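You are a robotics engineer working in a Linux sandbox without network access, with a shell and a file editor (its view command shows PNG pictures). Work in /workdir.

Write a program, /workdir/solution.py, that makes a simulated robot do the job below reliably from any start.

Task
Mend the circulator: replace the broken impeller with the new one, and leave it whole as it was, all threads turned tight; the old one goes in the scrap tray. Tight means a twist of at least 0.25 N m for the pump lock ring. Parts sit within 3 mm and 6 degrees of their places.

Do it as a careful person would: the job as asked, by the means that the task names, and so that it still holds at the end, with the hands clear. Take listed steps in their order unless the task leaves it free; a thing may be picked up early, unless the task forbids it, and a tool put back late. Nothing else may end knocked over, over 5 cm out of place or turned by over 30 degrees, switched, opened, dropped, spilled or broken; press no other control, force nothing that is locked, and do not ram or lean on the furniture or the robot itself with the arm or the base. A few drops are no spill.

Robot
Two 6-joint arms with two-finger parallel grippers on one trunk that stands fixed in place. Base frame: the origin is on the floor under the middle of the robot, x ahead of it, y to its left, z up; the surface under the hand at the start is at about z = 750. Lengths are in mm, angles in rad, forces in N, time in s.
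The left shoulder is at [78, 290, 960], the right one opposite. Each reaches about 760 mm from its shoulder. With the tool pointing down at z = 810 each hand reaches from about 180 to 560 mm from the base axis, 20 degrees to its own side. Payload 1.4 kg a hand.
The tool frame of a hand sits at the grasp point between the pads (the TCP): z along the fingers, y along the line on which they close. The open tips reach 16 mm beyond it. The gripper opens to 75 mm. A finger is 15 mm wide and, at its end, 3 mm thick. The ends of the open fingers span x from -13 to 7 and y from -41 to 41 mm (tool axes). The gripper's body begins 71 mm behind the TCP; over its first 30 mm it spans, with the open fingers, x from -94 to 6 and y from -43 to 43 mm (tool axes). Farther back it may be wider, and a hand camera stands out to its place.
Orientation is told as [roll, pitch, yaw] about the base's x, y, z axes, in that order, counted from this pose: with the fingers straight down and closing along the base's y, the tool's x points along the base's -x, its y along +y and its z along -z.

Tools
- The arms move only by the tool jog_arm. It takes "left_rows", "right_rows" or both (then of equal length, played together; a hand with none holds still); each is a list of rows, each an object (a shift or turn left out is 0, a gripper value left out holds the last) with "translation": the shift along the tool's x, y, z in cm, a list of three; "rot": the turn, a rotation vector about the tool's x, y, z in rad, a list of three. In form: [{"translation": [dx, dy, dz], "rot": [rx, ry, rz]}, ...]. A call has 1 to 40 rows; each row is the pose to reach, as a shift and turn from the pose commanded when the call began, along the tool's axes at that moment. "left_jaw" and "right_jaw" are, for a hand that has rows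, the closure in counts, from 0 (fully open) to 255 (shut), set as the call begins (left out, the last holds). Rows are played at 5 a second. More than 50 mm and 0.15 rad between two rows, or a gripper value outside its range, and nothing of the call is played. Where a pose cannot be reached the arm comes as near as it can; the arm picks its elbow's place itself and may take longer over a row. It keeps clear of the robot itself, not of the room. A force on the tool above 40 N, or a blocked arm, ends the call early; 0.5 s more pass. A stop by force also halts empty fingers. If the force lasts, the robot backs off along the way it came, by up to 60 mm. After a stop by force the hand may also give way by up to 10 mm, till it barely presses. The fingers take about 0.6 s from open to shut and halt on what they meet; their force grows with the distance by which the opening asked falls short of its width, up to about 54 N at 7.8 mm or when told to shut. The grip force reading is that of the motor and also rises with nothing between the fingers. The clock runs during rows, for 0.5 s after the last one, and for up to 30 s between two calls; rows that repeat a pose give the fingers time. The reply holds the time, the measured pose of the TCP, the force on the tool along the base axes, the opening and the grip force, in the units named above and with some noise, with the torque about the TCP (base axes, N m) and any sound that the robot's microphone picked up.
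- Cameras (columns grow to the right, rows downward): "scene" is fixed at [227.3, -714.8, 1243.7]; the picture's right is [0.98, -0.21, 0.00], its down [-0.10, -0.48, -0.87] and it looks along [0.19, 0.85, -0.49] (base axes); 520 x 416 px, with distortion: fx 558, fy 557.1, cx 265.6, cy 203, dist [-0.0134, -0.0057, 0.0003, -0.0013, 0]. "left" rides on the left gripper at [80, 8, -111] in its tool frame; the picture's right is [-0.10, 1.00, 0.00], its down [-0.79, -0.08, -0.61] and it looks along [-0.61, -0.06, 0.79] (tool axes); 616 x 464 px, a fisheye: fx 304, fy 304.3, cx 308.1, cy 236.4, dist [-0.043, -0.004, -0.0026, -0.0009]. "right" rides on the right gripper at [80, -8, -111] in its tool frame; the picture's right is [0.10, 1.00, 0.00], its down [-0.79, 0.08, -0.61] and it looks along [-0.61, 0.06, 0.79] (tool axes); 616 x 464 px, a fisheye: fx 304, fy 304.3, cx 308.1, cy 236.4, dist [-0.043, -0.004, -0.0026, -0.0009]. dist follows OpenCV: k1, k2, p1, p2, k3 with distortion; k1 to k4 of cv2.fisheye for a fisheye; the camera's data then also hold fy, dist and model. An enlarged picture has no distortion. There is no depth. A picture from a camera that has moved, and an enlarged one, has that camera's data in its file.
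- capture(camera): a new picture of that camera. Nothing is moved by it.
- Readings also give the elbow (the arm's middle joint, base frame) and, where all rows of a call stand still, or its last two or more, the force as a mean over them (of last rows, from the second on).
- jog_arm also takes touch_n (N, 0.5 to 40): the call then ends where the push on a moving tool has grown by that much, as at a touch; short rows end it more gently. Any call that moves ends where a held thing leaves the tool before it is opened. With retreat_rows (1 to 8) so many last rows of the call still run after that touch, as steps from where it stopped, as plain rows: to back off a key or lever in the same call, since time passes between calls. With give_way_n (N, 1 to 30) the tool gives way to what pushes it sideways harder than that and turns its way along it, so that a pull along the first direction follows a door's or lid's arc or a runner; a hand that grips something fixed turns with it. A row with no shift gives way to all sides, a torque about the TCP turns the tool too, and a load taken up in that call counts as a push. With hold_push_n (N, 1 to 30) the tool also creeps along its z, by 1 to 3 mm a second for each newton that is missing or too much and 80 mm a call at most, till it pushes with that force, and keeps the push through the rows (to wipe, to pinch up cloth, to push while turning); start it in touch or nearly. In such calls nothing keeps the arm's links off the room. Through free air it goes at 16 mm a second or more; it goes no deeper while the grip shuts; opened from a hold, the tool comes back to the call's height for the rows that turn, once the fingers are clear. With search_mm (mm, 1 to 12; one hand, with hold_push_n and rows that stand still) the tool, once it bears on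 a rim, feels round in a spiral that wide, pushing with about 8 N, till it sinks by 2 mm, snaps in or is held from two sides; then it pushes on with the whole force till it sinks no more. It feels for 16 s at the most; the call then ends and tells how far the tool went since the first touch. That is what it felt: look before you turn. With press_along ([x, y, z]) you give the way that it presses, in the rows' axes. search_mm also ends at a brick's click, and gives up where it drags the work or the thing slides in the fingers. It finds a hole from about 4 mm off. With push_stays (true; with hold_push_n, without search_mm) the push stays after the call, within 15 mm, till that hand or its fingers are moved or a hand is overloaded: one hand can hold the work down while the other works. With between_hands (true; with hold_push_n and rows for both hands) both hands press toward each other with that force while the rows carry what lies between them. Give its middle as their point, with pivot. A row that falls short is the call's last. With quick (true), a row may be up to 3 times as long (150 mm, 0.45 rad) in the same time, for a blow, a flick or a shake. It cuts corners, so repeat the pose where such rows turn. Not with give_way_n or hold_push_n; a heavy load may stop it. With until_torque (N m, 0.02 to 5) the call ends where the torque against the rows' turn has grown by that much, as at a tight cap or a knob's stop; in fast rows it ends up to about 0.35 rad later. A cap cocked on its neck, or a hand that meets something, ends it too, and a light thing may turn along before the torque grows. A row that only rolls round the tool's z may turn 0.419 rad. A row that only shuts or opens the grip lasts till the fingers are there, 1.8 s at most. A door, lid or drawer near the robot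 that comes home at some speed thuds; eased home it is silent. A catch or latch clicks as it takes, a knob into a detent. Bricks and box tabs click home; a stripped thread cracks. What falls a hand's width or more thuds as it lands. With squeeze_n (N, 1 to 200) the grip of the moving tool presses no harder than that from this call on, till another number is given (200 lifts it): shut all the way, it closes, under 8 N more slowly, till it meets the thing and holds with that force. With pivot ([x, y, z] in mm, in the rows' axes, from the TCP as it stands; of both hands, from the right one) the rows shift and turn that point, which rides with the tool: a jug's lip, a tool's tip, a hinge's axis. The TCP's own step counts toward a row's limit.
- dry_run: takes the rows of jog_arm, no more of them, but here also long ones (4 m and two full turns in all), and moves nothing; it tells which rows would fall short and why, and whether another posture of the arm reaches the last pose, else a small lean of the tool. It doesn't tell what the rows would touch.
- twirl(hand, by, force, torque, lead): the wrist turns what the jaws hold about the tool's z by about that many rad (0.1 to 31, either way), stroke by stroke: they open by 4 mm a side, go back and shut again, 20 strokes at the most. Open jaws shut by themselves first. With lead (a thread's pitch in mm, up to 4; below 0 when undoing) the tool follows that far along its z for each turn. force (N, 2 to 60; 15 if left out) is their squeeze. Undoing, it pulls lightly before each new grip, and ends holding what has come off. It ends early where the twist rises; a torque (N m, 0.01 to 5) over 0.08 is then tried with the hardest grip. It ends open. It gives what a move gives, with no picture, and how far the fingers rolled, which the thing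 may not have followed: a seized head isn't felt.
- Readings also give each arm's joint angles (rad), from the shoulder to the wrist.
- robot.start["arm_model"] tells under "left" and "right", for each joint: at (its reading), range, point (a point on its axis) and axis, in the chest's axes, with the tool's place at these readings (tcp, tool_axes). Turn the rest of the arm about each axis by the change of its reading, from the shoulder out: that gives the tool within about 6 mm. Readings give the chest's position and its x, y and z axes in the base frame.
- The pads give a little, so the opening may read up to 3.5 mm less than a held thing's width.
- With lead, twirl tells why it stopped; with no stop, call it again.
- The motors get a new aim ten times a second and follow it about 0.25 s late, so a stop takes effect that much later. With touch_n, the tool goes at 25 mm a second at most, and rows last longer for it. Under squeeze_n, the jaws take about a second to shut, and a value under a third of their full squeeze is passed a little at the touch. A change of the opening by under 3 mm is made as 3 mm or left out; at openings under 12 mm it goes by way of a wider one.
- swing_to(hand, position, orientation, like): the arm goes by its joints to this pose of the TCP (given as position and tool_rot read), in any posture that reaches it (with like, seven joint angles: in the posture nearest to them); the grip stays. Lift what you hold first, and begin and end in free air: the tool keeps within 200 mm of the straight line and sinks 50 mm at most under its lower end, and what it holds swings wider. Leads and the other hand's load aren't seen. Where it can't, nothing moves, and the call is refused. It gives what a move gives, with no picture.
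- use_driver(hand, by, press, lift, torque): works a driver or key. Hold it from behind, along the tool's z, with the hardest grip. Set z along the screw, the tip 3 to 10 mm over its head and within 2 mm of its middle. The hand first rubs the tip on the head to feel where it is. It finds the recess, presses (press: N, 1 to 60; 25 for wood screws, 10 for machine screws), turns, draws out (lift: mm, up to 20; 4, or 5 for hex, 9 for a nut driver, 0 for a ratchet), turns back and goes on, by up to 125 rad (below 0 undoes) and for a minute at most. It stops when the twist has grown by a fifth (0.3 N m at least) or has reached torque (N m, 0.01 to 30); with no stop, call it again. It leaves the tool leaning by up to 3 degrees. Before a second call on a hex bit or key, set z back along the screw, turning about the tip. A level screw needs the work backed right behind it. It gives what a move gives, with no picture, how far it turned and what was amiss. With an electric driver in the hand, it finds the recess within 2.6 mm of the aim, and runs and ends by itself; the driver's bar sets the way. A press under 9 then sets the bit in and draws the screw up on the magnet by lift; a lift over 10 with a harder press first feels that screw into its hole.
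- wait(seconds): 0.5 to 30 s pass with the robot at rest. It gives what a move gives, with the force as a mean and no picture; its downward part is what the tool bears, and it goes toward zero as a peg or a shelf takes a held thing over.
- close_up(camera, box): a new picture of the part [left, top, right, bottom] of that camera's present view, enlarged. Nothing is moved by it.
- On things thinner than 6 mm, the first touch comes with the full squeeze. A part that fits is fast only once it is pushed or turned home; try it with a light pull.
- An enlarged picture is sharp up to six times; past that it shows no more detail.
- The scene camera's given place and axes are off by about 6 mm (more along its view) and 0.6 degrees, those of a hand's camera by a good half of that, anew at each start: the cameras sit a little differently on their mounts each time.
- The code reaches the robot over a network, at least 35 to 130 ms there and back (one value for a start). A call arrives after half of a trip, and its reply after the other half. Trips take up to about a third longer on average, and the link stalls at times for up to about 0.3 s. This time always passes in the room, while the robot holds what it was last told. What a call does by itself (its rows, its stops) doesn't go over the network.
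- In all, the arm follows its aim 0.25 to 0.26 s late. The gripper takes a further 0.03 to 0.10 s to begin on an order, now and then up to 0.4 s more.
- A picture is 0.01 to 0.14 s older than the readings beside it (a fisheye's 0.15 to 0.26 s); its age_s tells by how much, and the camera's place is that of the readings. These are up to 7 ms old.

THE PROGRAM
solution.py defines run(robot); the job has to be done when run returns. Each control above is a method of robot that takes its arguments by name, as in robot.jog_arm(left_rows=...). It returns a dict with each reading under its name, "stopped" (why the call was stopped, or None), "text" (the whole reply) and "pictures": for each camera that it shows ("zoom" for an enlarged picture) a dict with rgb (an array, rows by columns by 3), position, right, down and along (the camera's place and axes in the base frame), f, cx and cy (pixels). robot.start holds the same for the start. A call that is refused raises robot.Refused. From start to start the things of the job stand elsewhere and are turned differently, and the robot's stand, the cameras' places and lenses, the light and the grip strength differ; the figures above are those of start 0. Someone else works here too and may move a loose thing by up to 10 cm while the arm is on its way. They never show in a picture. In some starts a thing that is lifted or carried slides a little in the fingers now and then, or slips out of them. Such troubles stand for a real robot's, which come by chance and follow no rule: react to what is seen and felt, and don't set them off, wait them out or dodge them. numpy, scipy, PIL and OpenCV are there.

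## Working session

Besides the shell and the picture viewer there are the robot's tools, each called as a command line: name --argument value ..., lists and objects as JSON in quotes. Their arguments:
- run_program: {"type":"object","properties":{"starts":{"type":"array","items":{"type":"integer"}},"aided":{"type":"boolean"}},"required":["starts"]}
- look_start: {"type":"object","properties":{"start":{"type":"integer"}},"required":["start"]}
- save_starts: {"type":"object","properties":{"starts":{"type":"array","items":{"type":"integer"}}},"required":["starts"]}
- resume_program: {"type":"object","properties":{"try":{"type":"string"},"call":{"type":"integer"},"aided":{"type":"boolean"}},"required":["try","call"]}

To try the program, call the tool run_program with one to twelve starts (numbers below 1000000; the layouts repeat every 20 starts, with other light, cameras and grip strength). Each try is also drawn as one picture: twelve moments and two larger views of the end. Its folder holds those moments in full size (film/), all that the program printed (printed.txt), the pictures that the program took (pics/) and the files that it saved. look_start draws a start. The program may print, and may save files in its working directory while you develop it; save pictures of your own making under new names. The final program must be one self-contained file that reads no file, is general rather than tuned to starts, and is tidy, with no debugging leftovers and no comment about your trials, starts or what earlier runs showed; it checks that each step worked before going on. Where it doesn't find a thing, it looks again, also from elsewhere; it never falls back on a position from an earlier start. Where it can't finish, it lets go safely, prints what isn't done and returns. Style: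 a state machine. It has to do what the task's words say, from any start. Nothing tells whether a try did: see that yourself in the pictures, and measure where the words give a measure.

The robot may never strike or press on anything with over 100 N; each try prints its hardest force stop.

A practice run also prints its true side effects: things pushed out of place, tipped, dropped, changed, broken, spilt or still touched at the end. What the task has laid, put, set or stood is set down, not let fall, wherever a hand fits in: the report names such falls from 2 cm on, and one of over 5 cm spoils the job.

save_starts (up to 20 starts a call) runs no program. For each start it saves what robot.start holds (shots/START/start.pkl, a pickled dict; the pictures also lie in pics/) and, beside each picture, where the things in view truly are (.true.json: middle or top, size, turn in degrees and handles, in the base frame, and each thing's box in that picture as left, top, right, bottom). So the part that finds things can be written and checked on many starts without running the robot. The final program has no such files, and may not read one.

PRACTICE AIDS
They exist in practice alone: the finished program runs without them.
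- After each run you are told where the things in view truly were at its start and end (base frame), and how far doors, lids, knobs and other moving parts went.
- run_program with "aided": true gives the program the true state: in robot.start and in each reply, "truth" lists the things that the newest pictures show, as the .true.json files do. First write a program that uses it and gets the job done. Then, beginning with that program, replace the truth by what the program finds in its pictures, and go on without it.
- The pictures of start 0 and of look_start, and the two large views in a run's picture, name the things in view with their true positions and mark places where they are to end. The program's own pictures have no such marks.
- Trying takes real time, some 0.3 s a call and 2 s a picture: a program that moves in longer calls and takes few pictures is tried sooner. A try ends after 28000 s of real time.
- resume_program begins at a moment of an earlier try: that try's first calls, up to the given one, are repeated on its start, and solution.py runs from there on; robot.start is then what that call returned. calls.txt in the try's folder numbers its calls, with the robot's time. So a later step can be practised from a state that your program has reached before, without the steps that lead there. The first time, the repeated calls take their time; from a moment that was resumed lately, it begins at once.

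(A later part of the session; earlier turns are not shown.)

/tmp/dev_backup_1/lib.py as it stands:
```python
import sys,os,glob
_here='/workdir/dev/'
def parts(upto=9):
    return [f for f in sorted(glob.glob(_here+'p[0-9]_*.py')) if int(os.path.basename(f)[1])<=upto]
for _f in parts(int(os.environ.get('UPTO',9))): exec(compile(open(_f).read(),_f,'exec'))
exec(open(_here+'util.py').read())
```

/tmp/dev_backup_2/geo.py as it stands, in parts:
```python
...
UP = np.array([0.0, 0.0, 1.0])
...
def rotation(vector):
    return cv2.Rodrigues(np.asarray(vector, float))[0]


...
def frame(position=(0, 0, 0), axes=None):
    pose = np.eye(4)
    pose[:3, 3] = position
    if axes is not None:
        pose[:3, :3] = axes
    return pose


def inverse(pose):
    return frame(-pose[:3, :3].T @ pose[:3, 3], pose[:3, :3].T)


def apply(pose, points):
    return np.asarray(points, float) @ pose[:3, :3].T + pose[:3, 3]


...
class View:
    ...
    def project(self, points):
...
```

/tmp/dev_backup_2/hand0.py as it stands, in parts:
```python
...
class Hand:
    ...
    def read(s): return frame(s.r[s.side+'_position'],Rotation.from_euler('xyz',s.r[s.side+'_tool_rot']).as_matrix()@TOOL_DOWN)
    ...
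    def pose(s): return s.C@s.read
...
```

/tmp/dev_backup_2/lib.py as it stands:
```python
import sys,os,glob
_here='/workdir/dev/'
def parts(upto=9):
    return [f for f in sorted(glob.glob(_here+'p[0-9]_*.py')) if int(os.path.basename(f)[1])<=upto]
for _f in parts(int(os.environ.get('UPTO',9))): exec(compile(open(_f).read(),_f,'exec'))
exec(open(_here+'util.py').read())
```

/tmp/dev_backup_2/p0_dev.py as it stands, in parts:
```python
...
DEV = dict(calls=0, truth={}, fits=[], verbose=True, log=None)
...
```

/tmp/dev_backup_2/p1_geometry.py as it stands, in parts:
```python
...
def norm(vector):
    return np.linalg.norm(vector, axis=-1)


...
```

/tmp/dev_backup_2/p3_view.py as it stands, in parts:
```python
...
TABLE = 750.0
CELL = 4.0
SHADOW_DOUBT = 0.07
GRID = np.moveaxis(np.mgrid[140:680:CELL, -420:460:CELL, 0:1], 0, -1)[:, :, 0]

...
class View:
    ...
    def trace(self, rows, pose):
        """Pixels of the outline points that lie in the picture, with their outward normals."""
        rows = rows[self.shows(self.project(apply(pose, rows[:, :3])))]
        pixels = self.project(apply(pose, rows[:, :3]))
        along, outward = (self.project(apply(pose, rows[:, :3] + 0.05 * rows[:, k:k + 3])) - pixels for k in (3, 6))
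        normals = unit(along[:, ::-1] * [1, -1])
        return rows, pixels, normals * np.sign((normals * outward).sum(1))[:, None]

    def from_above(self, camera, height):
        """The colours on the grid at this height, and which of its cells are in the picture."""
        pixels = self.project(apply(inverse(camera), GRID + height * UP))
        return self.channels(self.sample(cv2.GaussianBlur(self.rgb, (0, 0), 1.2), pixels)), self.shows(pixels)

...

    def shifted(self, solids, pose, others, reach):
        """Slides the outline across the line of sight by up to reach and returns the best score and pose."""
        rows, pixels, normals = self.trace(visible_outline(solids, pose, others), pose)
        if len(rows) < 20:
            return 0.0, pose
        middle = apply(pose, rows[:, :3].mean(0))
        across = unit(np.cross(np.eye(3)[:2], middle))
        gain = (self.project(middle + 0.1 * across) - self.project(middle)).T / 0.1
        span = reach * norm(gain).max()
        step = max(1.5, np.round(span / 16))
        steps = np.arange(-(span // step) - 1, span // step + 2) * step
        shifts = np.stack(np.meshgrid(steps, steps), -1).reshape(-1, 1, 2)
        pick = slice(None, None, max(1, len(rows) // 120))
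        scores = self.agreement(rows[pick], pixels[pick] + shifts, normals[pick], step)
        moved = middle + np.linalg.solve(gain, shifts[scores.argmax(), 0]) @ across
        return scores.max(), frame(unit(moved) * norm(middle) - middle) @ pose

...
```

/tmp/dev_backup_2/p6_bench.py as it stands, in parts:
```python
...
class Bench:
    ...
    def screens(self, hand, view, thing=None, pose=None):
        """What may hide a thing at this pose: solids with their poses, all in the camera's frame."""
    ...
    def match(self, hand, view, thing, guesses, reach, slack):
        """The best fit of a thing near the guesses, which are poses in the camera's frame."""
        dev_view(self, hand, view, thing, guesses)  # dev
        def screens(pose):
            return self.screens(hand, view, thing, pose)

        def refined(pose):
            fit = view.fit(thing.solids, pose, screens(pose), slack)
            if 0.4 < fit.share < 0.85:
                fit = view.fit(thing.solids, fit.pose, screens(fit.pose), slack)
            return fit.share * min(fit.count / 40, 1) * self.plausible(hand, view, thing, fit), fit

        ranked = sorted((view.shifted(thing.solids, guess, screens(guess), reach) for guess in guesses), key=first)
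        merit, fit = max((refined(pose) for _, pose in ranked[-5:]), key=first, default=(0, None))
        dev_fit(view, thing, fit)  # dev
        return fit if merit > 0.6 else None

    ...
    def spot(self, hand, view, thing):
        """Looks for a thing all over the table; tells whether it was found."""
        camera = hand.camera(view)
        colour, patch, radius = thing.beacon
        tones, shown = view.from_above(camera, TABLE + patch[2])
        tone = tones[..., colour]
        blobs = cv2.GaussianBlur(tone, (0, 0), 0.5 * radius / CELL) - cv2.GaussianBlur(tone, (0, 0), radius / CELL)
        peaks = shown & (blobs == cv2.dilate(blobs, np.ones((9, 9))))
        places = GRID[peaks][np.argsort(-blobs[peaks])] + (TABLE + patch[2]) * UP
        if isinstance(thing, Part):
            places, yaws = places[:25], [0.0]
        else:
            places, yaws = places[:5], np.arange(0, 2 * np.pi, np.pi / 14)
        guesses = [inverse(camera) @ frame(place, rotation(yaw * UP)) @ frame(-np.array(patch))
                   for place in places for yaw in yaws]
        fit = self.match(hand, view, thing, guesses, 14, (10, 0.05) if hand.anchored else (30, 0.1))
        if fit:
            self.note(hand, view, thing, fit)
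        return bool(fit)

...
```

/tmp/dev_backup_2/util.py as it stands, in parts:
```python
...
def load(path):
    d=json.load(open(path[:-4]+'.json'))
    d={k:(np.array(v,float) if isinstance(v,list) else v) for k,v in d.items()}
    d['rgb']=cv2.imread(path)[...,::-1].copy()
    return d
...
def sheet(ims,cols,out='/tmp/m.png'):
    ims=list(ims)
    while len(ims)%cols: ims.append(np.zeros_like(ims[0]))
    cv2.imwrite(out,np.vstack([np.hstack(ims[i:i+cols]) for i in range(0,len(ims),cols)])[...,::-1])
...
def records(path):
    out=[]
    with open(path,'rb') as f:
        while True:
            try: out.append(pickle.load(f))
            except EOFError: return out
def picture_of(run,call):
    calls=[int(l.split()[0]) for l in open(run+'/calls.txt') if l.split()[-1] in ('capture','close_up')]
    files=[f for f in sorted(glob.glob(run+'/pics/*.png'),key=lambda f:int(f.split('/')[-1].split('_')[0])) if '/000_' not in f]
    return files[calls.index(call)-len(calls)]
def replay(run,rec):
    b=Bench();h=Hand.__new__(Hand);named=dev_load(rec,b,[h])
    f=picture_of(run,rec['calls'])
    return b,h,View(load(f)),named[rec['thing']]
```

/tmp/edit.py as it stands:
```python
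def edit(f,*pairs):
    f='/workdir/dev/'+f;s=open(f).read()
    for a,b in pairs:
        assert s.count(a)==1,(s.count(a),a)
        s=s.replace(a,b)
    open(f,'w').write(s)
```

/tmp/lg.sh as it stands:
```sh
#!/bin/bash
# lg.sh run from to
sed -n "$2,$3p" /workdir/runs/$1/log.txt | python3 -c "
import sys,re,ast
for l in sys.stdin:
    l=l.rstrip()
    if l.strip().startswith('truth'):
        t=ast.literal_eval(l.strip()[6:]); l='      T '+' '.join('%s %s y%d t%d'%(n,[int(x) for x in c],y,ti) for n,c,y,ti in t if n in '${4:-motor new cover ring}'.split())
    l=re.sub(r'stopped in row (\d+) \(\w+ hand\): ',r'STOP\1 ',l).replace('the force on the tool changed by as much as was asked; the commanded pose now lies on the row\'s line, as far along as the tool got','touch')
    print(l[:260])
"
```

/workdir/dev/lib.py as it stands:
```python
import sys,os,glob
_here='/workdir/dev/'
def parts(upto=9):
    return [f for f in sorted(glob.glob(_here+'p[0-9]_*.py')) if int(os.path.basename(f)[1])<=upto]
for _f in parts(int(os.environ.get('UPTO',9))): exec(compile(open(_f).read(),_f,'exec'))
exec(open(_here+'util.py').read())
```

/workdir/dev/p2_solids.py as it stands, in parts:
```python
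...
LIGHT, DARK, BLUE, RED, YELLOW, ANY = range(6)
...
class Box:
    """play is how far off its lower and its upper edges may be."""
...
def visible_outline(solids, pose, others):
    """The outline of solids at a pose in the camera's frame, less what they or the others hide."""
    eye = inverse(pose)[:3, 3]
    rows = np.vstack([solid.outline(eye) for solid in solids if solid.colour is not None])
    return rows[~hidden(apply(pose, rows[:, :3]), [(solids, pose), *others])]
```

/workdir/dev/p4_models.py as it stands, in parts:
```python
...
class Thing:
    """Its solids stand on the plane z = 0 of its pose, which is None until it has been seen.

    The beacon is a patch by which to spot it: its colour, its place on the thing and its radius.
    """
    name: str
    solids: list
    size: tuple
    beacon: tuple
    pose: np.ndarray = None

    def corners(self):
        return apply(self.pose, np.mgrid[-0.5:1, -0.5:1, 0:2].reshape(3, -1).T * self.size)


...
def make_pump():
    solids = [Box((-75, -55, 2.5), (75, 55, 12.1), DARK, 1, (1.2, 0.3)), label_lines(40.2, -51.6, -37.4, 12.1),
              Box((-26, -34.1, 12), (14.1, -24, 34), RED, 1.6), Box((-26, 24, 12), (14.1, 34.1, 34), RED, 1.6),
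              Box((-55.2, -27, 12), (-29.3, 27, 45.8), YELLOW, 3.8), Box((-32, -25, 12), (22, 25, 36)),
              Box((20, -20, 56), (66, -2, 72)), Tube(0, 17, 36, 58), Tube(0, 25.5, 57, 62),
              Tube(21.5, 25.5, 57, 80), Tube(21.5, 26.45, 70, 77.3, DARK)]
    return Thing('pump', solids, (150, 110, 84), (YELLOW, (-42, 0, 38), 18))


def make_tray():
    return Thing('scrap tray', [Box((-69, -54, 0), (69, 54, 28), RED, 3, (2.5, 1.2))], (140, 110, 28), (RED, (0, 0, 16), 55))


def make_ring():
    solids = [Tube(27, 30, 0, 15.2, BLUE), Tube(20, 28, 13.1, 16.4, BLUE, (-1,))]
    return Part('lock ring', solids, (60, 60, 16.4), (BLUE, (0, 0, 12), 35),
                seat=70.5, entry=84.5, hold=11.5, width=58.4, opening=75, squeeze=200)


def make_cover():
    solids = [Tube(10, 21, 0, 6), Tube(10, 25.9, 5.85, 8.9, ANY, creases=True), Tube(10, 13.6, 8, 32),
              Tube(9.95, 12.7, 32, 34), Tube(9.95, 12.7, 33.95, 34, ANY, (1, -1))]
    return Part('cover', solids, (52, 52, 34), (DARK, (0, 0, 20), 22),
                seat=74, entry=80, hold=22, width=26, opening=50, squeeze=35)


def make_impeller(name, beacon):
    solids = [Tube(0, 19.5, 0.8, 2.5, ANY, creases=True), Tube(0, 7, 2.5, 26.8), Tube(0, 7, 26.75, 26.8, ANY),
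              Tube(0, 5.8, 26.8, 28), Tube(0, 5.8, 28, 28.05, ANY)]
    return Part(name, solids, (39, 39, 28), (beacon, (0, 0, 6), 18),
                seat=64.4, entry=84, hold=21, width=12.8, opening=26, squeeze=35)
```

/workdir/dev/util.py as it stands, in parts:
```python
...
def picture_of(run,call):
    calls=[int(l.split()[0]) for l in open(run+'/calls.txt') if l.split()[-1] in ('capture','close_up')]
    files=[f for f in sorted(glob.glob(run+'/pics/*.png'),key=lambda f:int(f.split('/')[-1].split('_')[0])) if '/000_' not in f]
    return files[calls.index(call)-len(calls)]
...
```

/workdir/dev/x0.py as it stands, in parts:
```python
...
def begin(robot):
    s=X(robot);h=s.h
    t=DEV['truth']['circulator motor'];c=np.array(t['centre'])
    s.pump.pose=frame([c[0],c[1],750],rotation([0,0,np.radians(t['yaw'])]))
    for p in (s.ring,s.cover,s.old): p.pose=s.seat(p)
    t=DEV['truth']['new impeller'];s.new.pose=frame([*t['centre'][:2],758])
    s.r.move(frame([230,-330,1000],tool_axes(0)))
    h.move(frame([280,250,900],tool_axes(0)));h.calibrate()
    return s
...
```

```bash
cd /workdir; cat > /tmp/e.py <<'E'
exec(open('/tmp/edit.py').read())
edit('p3_view.py',
("""    def shifted(self, solids, pose, others, reach):
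        \"\"\"Slides the outline across the line of sight by up to reach and returns the best score and pose.\"\"\"
        rows, pixels, normals = self.trace(visible_outline(solids, pose, others), pose)
        if len(rows) < 20:""","""    def shifted(self, solids, pose, others, reach, least=20):
        \"\"\"Slides the outline across the line of sight by up to reach and returns the best score and pose.\"\"\"
        rows, pixels, normals = self.trace(visible_outline(solids, pose, others), pose)
        if len(rows) < least:"""))
edit('p4_models.py',
("""    The beacon is a patch by which to spot it: its colour, its place on the thing and its radius.
""","""    The beacon is a patch by which to spot it: its colour, its place on the thing and its radius.
    proof is how many points of its outline a picture has to bear out.
"""),
("    beacon: tuple\n","    beacon: tuple\n    proof: int\n"),
("(YELLOW, (-42, 0, 38), 18))","(YELLOW, (-42, 0, 38), 18), 200)"),
("""    return Thing('scrap tray', [Box((-69, -54, 0), (69, 54, 28), RED, 3, (2.5, 1.2))], (140, 110, 28), (RED, (0, 0, 16), 55))""",
"""    solids = [Box((-69, -54, 0), (69, 54, 28), RED, 3, (2.5, 1.2))]
    return Thing('scrap tray', solids, (140, 110, 28), (RED, (0, 0, 16), 55), 110)"""),
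("(BLUE, (0, 0, 12), 35),","(BLUE, (0, 0, 12), 35), 70,"),
("(DARK, (0, 0, 20), 22),","(DARK, (0, 0, 20), 22), 100,"),
("(beacon, (0, 0, 6), 18),","(beacon, (0, 0, 6), 18), 40,"))
edit('p6_bench.py',
("min(fit.count / 40, 1)","min(fit.count / thing.proof, 1)"),
("""        ranked = sorted((view.shifted(thing.solids, guess, screens(guess), reach) for guess in guesses), key=first)
        merit, fit = max((refined(pose) for _, pose in ranked[-5:]), key=first, default=(0, None))""",
"""        rough = [view.shifted(thing.solids, guess, screens(guess), reach, 0.6 * thing.proof) for guess in guesses]
        merit, fit = max((refined(pose) for _, pose in sorted(rough, key=first)[-5:]), key=first, default=(0, None))"""))
E
python3 /tmp/e.py; cat > /tmp/t30.py <<'E'
exec(open('/workdir/dev/lib.py').read())
import time
DEV['save']=False; DEV['log']=open('/dev/null','w')
for run in sorted(glob.glob('/workdir/runs/02[013]_*')):
    out=[]
    for rec in records(run+'/looks.pkl'):
        if not rec['spot'] or rec['hands'][0]['held']==rec['thing']: continue
        b,h,v,th=replay(run,rec)
        keep=[]
        m=b.match
        def mm(*a): r=m(*a); keep.append(r); return r
        b.match=mm
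        ok=b.spot(h,v,th)
        out.append('%s#%d %s'%(th.name[:5],rec['calls'],'%.2f/%d'%(keep[0].share,keep[0].count) if ok else 'NONE'))
    print(run[-11:],*out,flush=True)
E
timeout 570 python3 /tmp/t30.py
```

```text
020_start21 pump#3 0.69/279 pump#6 0.85/366 scrap#6 0.88/226 new i#6 0.80/146
020_start22 pump#3 0.93/345 pump#6 0.90/390 scrap#6 NONE new i#6 0.80/146 cover#467 NONE
020_start23 pump#3 0.93/396 pump#6 0.87/398 scrap#6 0.88/206 new i#6 0.86/158
020_start27 pump#3 0.91/370 pump#6 0.94/398 scrap#6 0.88/224 new i#6 0.88/161 scrap#6 0.88/226
020_start28 pump#3 0.92/393 pump#6 0.78/357 scrap#6 0.86/220 new i#6 NONE
/020_start5 pump#3 0.92/350 pump#6 0.88/385 scrap#6 NONE new i#6 NONE
021_start29 pump#3 0.94/376 pump#6 NONE pump#8 NONE pump#10 0.96/432 scrap#10 0.87/222 new i#10 0.86/158 lock #308 0.90/184
021_start30 pump#3 0.96/377 pump#6 0.89/409 scrap#6 0.92/235 new i#6 0.85/156
021_start31 pump#3 0.90/390 pump#6 0.92/417 scrap#6 0.90/231 new i#6 0.87/160
021_start32 pump#3 0.94/403 pump#6 0.89/430 scrap#6 0.86/217 new i#6 0.89/162
021_start33 pump#3 0.94/346 pump#6 0.86/369 scrap#6 0.86/216 new i#6 0.82/151 new i#183 0.88/42 new i#188 NONE new i#191 0.85/149
021_start34 pump#3 0.86/322 pump#6 0.90/390 scrap#6 NONE new i#6 NONE
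021_start36 pump#3 0.95/367 pump#6 0.87/382 scrap#6 NONE new i#6 NONE
021_start37 pump#3 0.98/380 pump#6 0.85/370 scrap#6 0.99/253 new i#6 0.89/162
021_start38 pump#3 0.88/355 pump#6 0.88/399 scrap#6 0.85/202 new i#6 NONE
021_start39 pump#3 0.92/375 pump#6 0.89/417 scrap#6 NONE new i#6 NONE new i#6 0.84/155
021_start41 pump#3 0.71/286 pump#6 0.91/392 scrap#6 0.88/226 new i#6 0.85/157
021_start46 pump#3 0.94/368 pump#6 0.86/378 scrap#6 1.00/251 new i#6 0.83/152
023_start35 pump#3 0.96/384 pump#6 NONE pump#9 0.97/381 pump#12 0.87/392 scrap#12 NONE new i#12 NONE lock #250 0.85/164
023_start40 pump#3 0.91/346 pump#6 0.77/344 scrap#6 0.84/205 new i#6 0.85/156
023_start42 pump#3 0.93/344 pump#6 0.87/376 scrap#6 NONE new i#6 0.79/144
023_start43 pump#3 0.84/361 pump#6 0.85/390 scrap#6 NONE new i#6 0.88/162
023_start44 pump#3 0.89/376 pump#6 0.81/368 scrap#6 0.80/205 new i#6 0.86/158
023_start45 pump#3 0.95/362 pump#6 0.90/393 scrap#6 NONE new i#6 0.87/160
023_start47 pump#3 0.96/380 pump#6 0.98/414 scrap#6 0.88/226 new i#6 0.86/159
023_start48 pump#3 0.93/387 pump#6 0.87/395 scrap#6 0.84/216 new i#6 0.89/163
023_start49 pump#3 0.94/380 pump#6 NONE pump#8 NONE pump#10 0.93/416 scrap#10 0.97/248 new i#10 0.83/151
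023_start50 pump#3 0.95/373 pump#6 0.94/428 scrap#6 0.92/235 new i#6 0.85/155
023_start53 pump#3 0.95/352 pump#6 0.90/389 scrap#6 NONE new i#6 0.84/155
023_start55 pump#3 0.96/384 pump#6 0.82/373 scrap#6 NONE new i#6 0.83/152
```

```bash
cd /workdir; cat > /tmp/t31.py <<'E'
exec(open('/workdir/dev/lib.py').read())
DEV['save']=False; DEV['log']=open('/dev/null','w')
ims=[]
for run,call in (('023_start35',6),('021_start29',6),('021_start29',8),('023_start49',6)):
    run='/workdir/runs/'+run
    rec=[r for r in records(run+'/looks.pkl') if r['calls']==call and r['thing']=='pump'][0]
    b,h,v,th=replay(run,rec)
    camera=h.camera(v); colour,patch,radius=th.beacon
    tones,shown=v.from_above(camera,TABLE+patch[2]); tone=tones[...,colour]
    blobs=cv2.GaussianBlur(tone,(0,0),.5*radius/CELL)-cv2.GaussianBlur(tone,(0,0),radius/CELL)
    peaks=shown&(blobs==cv2.dilate(blobs,np.ones((9,9))))
    places=GRID[peaks][np.argsort(-blobs[peaks])]+(TABLE+patch[2])*UP
    print(run,call,places[:6,:2].tolist(),np.sort(blobs[peaks])[::-1][:6], rec['truth'].get('circulator motor',{}).get('centre'))
    im=v.rgb.astype(np.uint8).copy()
    for k,p in enumerate(places[:6]):
        cv2.putText(im,str(k),tuple(int(x) for x in v.project(apply(inverse(camera),p))),0,.6,(255,0,0),2)
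    res=[]
    for k,place in enumerate(places[:5]):
        for yaw in np.arange(0,2*np.pi,np.pi/14):
            g=inverse(camera)@frame(place,rotation(yaw*UP))@frame(-np.array(patch))
            s,p=v.shifted(th.solids,g,b.screens(h,v,th,g),14,120); res.append((s,k,np.degrees(yaw),p))
    for s,k,yaw,p in sorted(res,key=first)[::-1][:6]:
        f=v.fit(th.solids,p,b.screens(h,v,th,p),(30,.1)); print('   %.2f'%s,k,round(yaw),'%.2f'%f.share,f.count,(camera@f.pose)[:3,3])
    ims.append(im)
sheet(ims,2)
E
python3 /tmp/t31.py
```

```text
/workdir/runs/023_start35 6 [[676.0, -152.0], [364.0, -12.0], [376.0, -84.0], [312.0, -44.0], [444.0, 164.0], [324.0, 8.0]] [1.76 1.57 1.14 1.11 1.04 1.04] [333.0, -15.0, 792.0]
   0.53 0 270 0.57 164 [ 736.35 -220.51  734.64]
   0.42 0 0 0.74 39 [ 726.96 -134.68  762.85]
   0.42 0 26 0.51 43 [ 710.18 -119.76  766.5 ]
   0.39 0 77 0.48 49 [ 688.2  -111.4   769.89]
   0.38 0 13 0.69 58 [ 694.12 -112.86  783.17]
   0.36 1 270 0.76 399 [338.65 -41.96 766.99]
/workdir/runs/021_start29 6 [[600.0, -112.0], [652.0, -136.0], [516.0, -76.0], [408.0, 108.0], [412.0, 164.0], [468.0, -4.0]] [1.59 1.55 1.38 1.33 1.3  1.28] [477.0, -56.0, 792.0]
   0.36 1 64 0.34 80 [651.47 -86.58 754.97]
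   0.36 1 270 0.44 174 [ 718.73 -207.02  704.59]
   0.34 1 283 0.40 152 [ 693.9  -186.56  722.08]
   0.34 2 103 0.37 107 [469.68 -35.58 748.26]
   0.33 0 0 0.24 65 [ 700.27 -164.72  738.56]
   0.32 1 0 0.27 70 [ 704.31 -168.23  735.52]
/workdir/runs/021_start29 8 [[676.0, -152.0], [604.0, -112.0], [676.0, -12.0], [404.0, 116.0], [404.0, 172.0], [356.0, 172.0]] [1.72 1.5  1.41 1.35 1.32 1.24] [477.0, -56.0, 792.0]
   0.31 2 231 0.34 174 [756.39 -95.47 689.31]
   0.31 0 64 0.31 132 [ 713.33 -131.15  723.35]
   0.29 3 90 0.25 99 [391.43 181.37 792.6 ]
   0.28 2 309 0.16 84 [592.11 -15.02 785.33]
   0.26 1 64 0.27 119 [ 737.34 -157.22  697.97]
   0.26 2 219 0.41 197 [ 765.68 -106.96  692.65]
/workdir/runs/023_start49 6 [[604.0, -116.0], [648.0, -136.0], [408.0, 108.0], [516.0, -76.0], [412.0, 164.0], [364.0, 164.0]] [1.55 1.46 1.34 1.32 1.29 1.23] [477.0, -56.0, 792.0]
   0.35 1 64 0.42 92 [644.4  -86.3  762.72]
   0.35 1 283 0.44 162 [ 714.42 -206.8   705.63]
   0.34 1 270 0.43 163 [ 718.59 -210.53  703.52]
   0.33 3 103 0.30 89 [450.95 -21.41 770.73]
   0.32 3 26 0.17 49 [567.97 -67.89 764.55]
   0.32 1 13 0.21 35 [ 683.47 -112.09  745.4 ]
```

View /tmp/m.png

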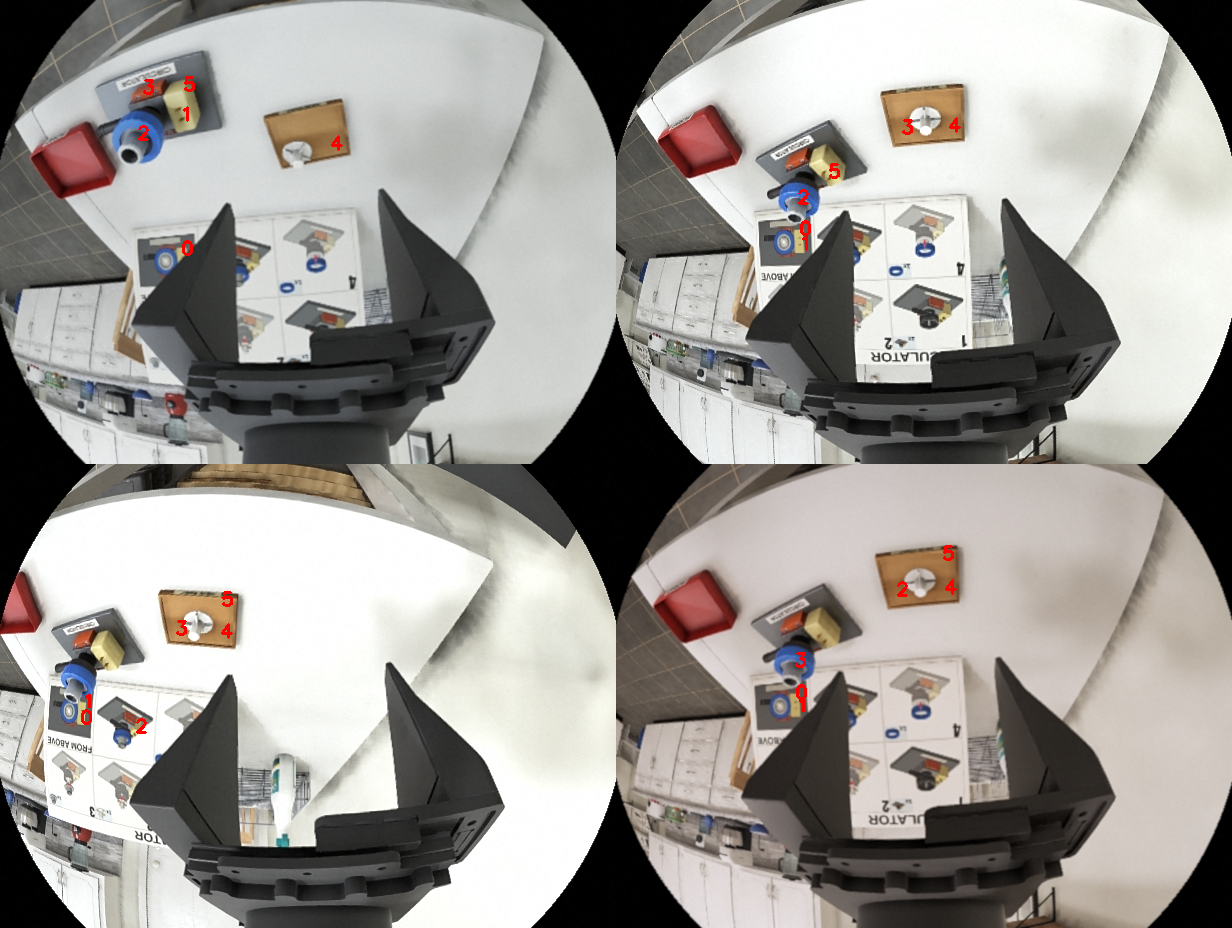

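```bash
cd /workdir; cat > /tmp/e.py <<'E'
exec(open('/tmp/edit.py').read())
edit('p6_bench.py',
("""        tone = tones[..., colour]
""","""        shown &= norm(GRID) < REACH
        tone = np.maximum(tones[..., colour], np.median(tones[shown, colour]) - 1)
"""),
("places, yaws = places[:5], np.arange","places, yaws = places[:7], np.arange"))
edit('p3_view.py',("CELL = 4.0\n","CELL = 4.0\nREACH = 610\n"))
E
python3 /tmp/e.py; cat > /tmp/t32.py <<'E'
# spot every thing in every whole view of the given runs, with its pose forgotten
exec(open('/workdir/dev/lib.py').read())
import time,collections
DEV['save']=False; DEV['log']=open('/dev/null','w')
tot=collections.Counter()
for run in sorted(sum((glob.glob('/workdir/runs/'+a) for a in sys.argv[2:]),[])):
    out=[];done=set()
    caps=[int(l.split()[0]) for l in open(run+'/calls.txt') if l.split()[-1]=='capture']
    for rec in records(run+'/looks.pkl'):
        if rec['calls'] not in caps or rec['calls'] in done or not rec['spot']: continue
        if sys.argv[1]=='pump' and rec['thing']!='pump': continue
        done.add(rec['calls'])
        b,h,v,th=replay(run,rec)
        keep=[];m=b.match
        def mm(*a): r=m(*a); keep.append(r); return r
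        b.match=mm; t=time.time()
        ok=b.spot(h,v,th); tot[ok]+=1
        out.append('%s#%d %s'%(th.name[:5],rec['calls'],'%.2f/%d'%(keep[0].share,keep[0].count) if ok else 'NONE'))
    print(run[-11:],*out,'%.1fs'%(time.time()-t),flush=True)
print(tot)
E
(timeout 560 python3 /tmp/t32.py all '020_*' '023_*' > /tmp/o1.txt &  timeout 560 python3 /tmp/t32.py all '021_*' > /tmp/o2.txt; wait); cat /tmp/o1.txt /tmp/o2.txt
```

```text
020_start21 pump#3 0.70/282 pump#6 0.85/358 7.4s
020_start22 pump#3 0.93/345 pump#6 0.90/390 cover#467 NONE 1.3s
020_start23 pump#3 0.93/396 pump#6 0.87/400 8.7s
020_start27 pump#3 0.92/370 pump#6 0.94/398 8.4s
020_start28 pump#3 0.92/391 pump#6 0.78/357 9.0s
/020_start5 pump#3 0.92/349 pump#6 0.88/385 7.6s
023_start35 pump#3 0.96/384 pump#6 0.88/398 pump#9 0.97/381 pump#12 0.87/392 lock #250 0.85/164 1.0s
023_start40 pump#3 0.91/346 pump#6 0.77/344 7.9s
023_start42 pump#3 0.93/346 pump#6 0.87/378 6.7s
023_start43 pump#3 0.84/361 pump#6 0.86/393 7.1s
023_start44 pump#3 0.89/376 pump#6 0.81/368 7.4s
023_start45 pump#3 0.95/362 pump#6 0.90/392 6.2s
023_start47 pump#3 0.96/380 pump#6 0.98/414 6.4s
023_start48 pump#3 0.93/387 pump#6 0.87/395 7.2s
023_start49 pump#3 0.95/379 pump#6 0.87/397 pump#8 0.77/349 pump#10 0.93/409 6.7s
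023_start50 pump#3 0.95/372 pump#6 0.95/431 6.1s
023_start53 pump#3 0.95/352 pump#6 0.90/386 6.0s
023_start55 pump#3 0.96/384 pump#6 0.82/373 7.9s
Counter({True: 41, False: 1})
021_start29 pump#3 0.94/377 pump#6 0.92/422 pump#8 0.85/385 pump#10 0.96/434 lock #308 0.90/184 1.1s
021_start30 pump#3 0.96/375 pump#6 0.89/408 8.4s
021_start31 pump#3 0.86/390 pump#6 0.91/420 8.5s
021_start32 pump#3 0.94/403 pump#6 0.93/429 8.0s
021_start33 pump#3 0.94/347 pump#6 0.86/369 new i#183 0.77/138 new i#188 NONE new i#191 0.85/149 1.0s
021_start34 pump#3 0.87/323 pump#6 0.90/389 7.3s
021_start36 pump#3 0.95/367 pump#6 0.87/378 6.5s
021_start37 pump#3 0.98/380 pump#6 0.85/370 7.1s
021_start38 pump#3 0.94/358 pump#6 0.88/399 7.5s
021_start39 pump#3 0.92/375 pump#6 0.86/416 6.6s
021_start41 pump#3 0.71/283 pump#6 0.91/392 6.8s
021_start46 pump#3 0.94/368 pump#6 0.87/378 6.3s
Counter({True: 29, False: 1})
```

```bash
cd /workdir; L=$(grep -n "#179" runs/021_start33/log.txt | head -1 | cut -d: -f1); /tmp/lg.sh 021_start33 $L $((L+42)) "new" | cut -c1-200; cat > /tmp/t33.py <<'E'
exec(open('/workdir/dev/lib.py').read())
run='/workdir/runs/021_start33'
ims=[load(picture_of(run,c))['rgb'] for c in (183,188,191)]+[load(picture_of('/workdir/runs/020_start22',467))['rgb']]
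sheet(ims,2)
E
python3 /tmp/t33.py
```

```text
      #179 t320 l 3  at [439.5 239.5 883. ] miss [ 0.2 -1.4 -1. ] [ 0.4 -0.2 -0.1] F [-0.3, -0.5, -0.2] T [0.01, 0.02, 0.01] gap 25.9 lee 0.59
      #180 t322 l 5  at [440.9 241.3 827.7] miss [1.6 0.4 1.9] [-0.3  0.  -0.1] F [1.2, -1.2, -0.2] T [0.02, 0.02, 0.02] gap 25.9 lee 0.65
      #181 t323 l 2  at [438.3 242.3 819.9] miss [-1.   1.4 -1.9] [0.1 0.1 0.3] F [1.7, -0.1, 0.0] T [0.0, 0.01, -0.01] gap 25.9 lee 0.66
   fit 46 (046) new impeller 0.2 36
   fit 47 (046) new impeller 0.3 41
   fit 48 (048) new impeller 0.3 53
   fit 49 (048) new impeller 0.27 48
   fit 50 (048) new impeller 0.88 42
   look new impeller from pump [ 145.68 -265.62  -14.55] tilt [-3.51 -5.46] in tool [-124.6  -466.26  117.7 ] error [ 2.26 -2.47  1.69] [ 1.34 -4.03 -1.45]
      T new [428, 215, 772] y-161 t0
   TROUBLE the new impeller has moved
== RECOVER new impeller call 183 t323
      #184 t329 l 8  at [435.5 242.7 881.3] miss [-2.8  0.4 -2.7] [ 0.1  0.5 -0.1] F [0.4, -0.4, 0.1] T [0.01, -0.02, 0.0] gap 25.9 lee 0.60
== CHOOSE new impeller call 184 t329
== TAKE new impeller call 184 t329
      #185 t333 l 12  at [253.7 328.7 983.1] miss [ 3.7 -1.3  3.1] [ 0.1 -0.6  0.1] F [0.7, 0.1, 1.1] T [0.03, 0.01, -0.02] gap 25.9 lee 0.23
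   plan right 0.4 0.0
      #186 t337 r 17  at [ 582.5 -226.3  890. ] miss [0.9 0.2 6. ] [-0.2 -0.2  0.3] F [-1.5, -0.4, -1.3] T [0.01, 0.01, 0.02] gap 25.8 lee 0.35
   fit 51 (051) new impeller 0.05 10
   fit 52 (051) new impeller 0.16 30
   fit 53 (053) new impeller 0.05 10
   fit 54 (053) new impeller 0.24 44
   fit 55 (053) new impeller 0.35 63
   look new impeller from pump [ 145.68 -265.62  -14.55] tilt [-3.51 -5.46] in tool [ 63.98 -11.69 140.39] error [ 2.76 -0.4  -1.75] [ 0.57 -0.33 -2.43]
      T new [428, 215, 772] y-161 t0
   TROUBLE the new impeller is not where it was
== RECOVER new impeller call 188 t337
      #189 t342 r 2  at [ 583.6 -226.3  889.7] miss [ 1.1  0.  -0.3] [-0.  -0.1 -0. ] F [-1.0, -0.3, 0.0] T [0.04, -0.03, -0.03] gap 25.8 lee 0.35
== CHOOSE new impeller call 189 t342
== TAKE new impeller call 189 t342
      #190 t346 r 15  at [ 301.2 -141.1  996.1] miss [ 1.2 -1.1 -3.9] [ 0.1  0.6 -0.1] F [0.2, -0.9, 0.8] T [-0.02, -0.01, 0.02] gap 25.8 lee 0.41
   fit 56 (056) pump 0.91 387
   fit 57 (056) new impeller 0.85 149
      #192 t350 r 10  at [ 249.4 -332.1  980.4] miss [-0.6 -2.1  0.4] [-0.1 -0.9 -0. ] F [-0.1, 0.3, 2.0] T [-0.03, 0.01, -0.01] gap 25.8 lee 0.28
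   plan left 0.2 0.0
      #193 t354 l 12  at [422.8 213.9 883.1] miss [-4.5  1.1 -0.9] [-0.2  0.5 -0.2] F [-1.5, 1.6, -0.1] T [-0.01, -0.02, -0.01] gap 25.9 lee 0.62
   fit 58 (058) new impeller 0.83 152
   look new impeller from pump [ -9.07 170.76   7.64] tilt [-0.91  0.4 ] in tool [ 18.49 -10.51 124.09] error [ 2.26 -2.47  1.69] [ 1.34 -4.03 -1.45]
      T new [428, 215, 772] y-161 t0
      #195 t356 l 3  at [430.9 210.8 885.1] miss [ 0.9 -2.1  1.1] [ 0.3 -0.3  0.1] F [-0.7, -1.0, 0.4] T [0.02, 0.0, 0.02] gap 25.9 lee 0.60
      #196 t358 l 5  at [431.2 213.1 826.7] miss [1.2 0.2 0.5] [-0.  -0.3  0.1] F [-0.1, -0.4, 0.2] T [0.0, 0.04, -0.01] gap 25.9 lee 0.66
      #197 t359 l 2  at [429.6 213.5 822. ] miss [-0.4  0.6 -0.2] [-0.2  0.1  0.1] F [0.0, 0.5, 0.2] T [0.02, -0.01, 0.02] gap 25.9 lee 0.67
   fit 59 (059) new impeller 0.92 164
```

View /tmp/m.png

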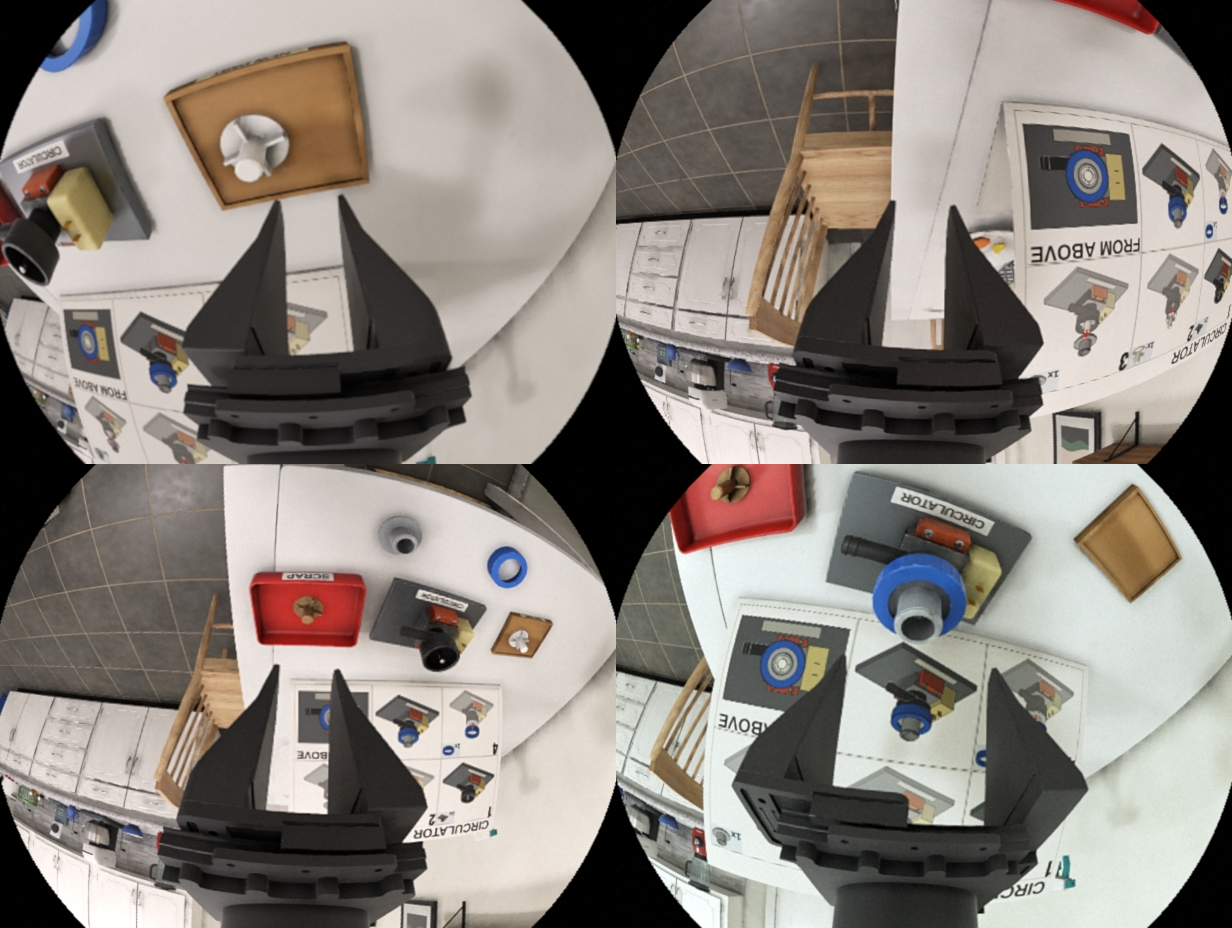

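```bash
cd /workdir; cat > /tmp/counts.py <<'E'
exec(open('/workdir/dev/lib.py').read())
import re,collections
S=collections.defaultdict(list)
for d in sorted(sum((glob.glob('/workdir/runs/'+a) for a in sys.argv[1:]),[])):
    fits=[re.match(r'\s+fit (\d+) (?:\(\d+\) )?(.*?) (none|(\S+) (\d+))$',l) for l in open(d+'/log.txt') if l.strip().startswith('fit ')]
    recs=records(d+'/looks.pkl'); assert len(fits)==len(recs)
    for m,r in zip(fits,recs):
        if m[3]=='none': continue
        ctx='held' if r['hands'][0]['held']==r['thing'] else 'fitted' if r['thing'] in r['fitted'] else 'free'
        S[m[2],ctx].append((float(m[4]),int(m[5]),d[-11:],int(m[1])))
for k,v in sorted(S.items()):
    ok=[x for x in v if x[0]>0.6]
    print(k,len(v),len(ok),'share',np.percentile([x[0] for x in ok],[0,1,5,50]),'count',np.percentile([x[1] for x in ok],[0,1,5,50]), sorted(ok,key=lambda x:x[1])[:2], 'worst miss',max([x for x in v if x[0]<=0.6],default=None))
E
python3 /tmp/counts.py '021_*' '023_*'
```

```text
('cover', 'fitted') 98 98 share [0.75 0.75 0.79 0.85] count [169.   169.97 177.   191.5 ] [(0.75, 169, '021_start30', 69), (0.75, 170, '021_start30', 28)] worst miss None
('cover', 'free') 96 96 share [0.81 0.83 0.84 0.91] count [186.   190.75 196.5  208.  ] [(0.81, 186, '021_start37', 70), (0.83, 191, '023_start49', 38)] worst miss None
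('cover', 'held') 117 117 share [0.9  0.91 0.91 0.94] count [172.   173.32 177.   185.  ] [(0.92, 172, '023_start43', 62), (0.93, 173, '021_start39', 71)] worst miss None
('lock ring', 'fitted') 624 624 share [0.77 0.82 0.86 0.92] count [122. 132. 137. 150.] [(0.88, 122, '021_start30', 139), (0.77, 124, '023_start45', 30)] worst miss None
('lock ring', 'free') 109 101 share [0.75 0.76 0.77 0.85] count [152. 155. 157. 173.] [(0.75, 152, '023_start44', 75), (0.77, 155, '021_start33', 88)] worst miss (0.13, 27, '021_start29', 97)
('lock ring', 'held') 145 145 share [0.73 0.73 0.74 0.79] count [101.   106.44 115.2  134.  ] [(0.83, 101, '023_start45', 87), (0.82, 106, '023_start40', 91)] worst miss None
('new impeller', 'fitted') 24 24 share [0.74 0.74 0.76 0.8 ] count [74.   74.23 75.   86.  ] [(0.76, 74, '021_start29', 73), (0.78, 75, '021_start34', 59)] worst miss None
('new impeller', 'free') 115 101 share [0.76 0.77 0.8  0.88] count [ 42. 135. 140. 156.] [(0.88, 42, '021_start33', 50), (0.77, 135, '021_start38', 4)] worst miss (0.45, 58, '021_start39', 4)
('new impeller', 'held') 144 144 share [0.72 0.72 0.74 0.88] count [ 39.    42.15  57.   115.  ] [(0.91, 39, '023_start49', 59), (0.82, 40, '021_start34', 57)] worst miss None
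('old impeller', 'fitted') 72 72 share [0.73 0.73 0.81 0.9 ] count [66.   66.   79.05 96.  ] [(0.73, 66, '021_start41', 38), (0.73, 66, '023_start45', 44)] worst miss None
('old impeller', 'free') 48 48 share [0.79 0.79 0.8  0.89] count [142.   142.94 144.   167.  ] [(0.79, 142, '023_start47', 40), (0.8, 144, '021_start34', 40)] worst miss None
('pump', 'free') 1294 1275 share [0.66 0.78 0.84 0.93] count [ 38.   336.48 355.   405.  ] [(0.73, 38, '023_start35', 2), (0.84, 279, '021_start46', 122)] worst miss (0.49, 226, '021_start30', 7)
('scrap tray', 'free') 73 73 share [0.73 0.74 0.77 0.93] count [167.   168.44 190.2  227.  ] [(0.75, 167, '023_start43', 39), (0.73, 169, '021_start29', 45)] worst miss None
```

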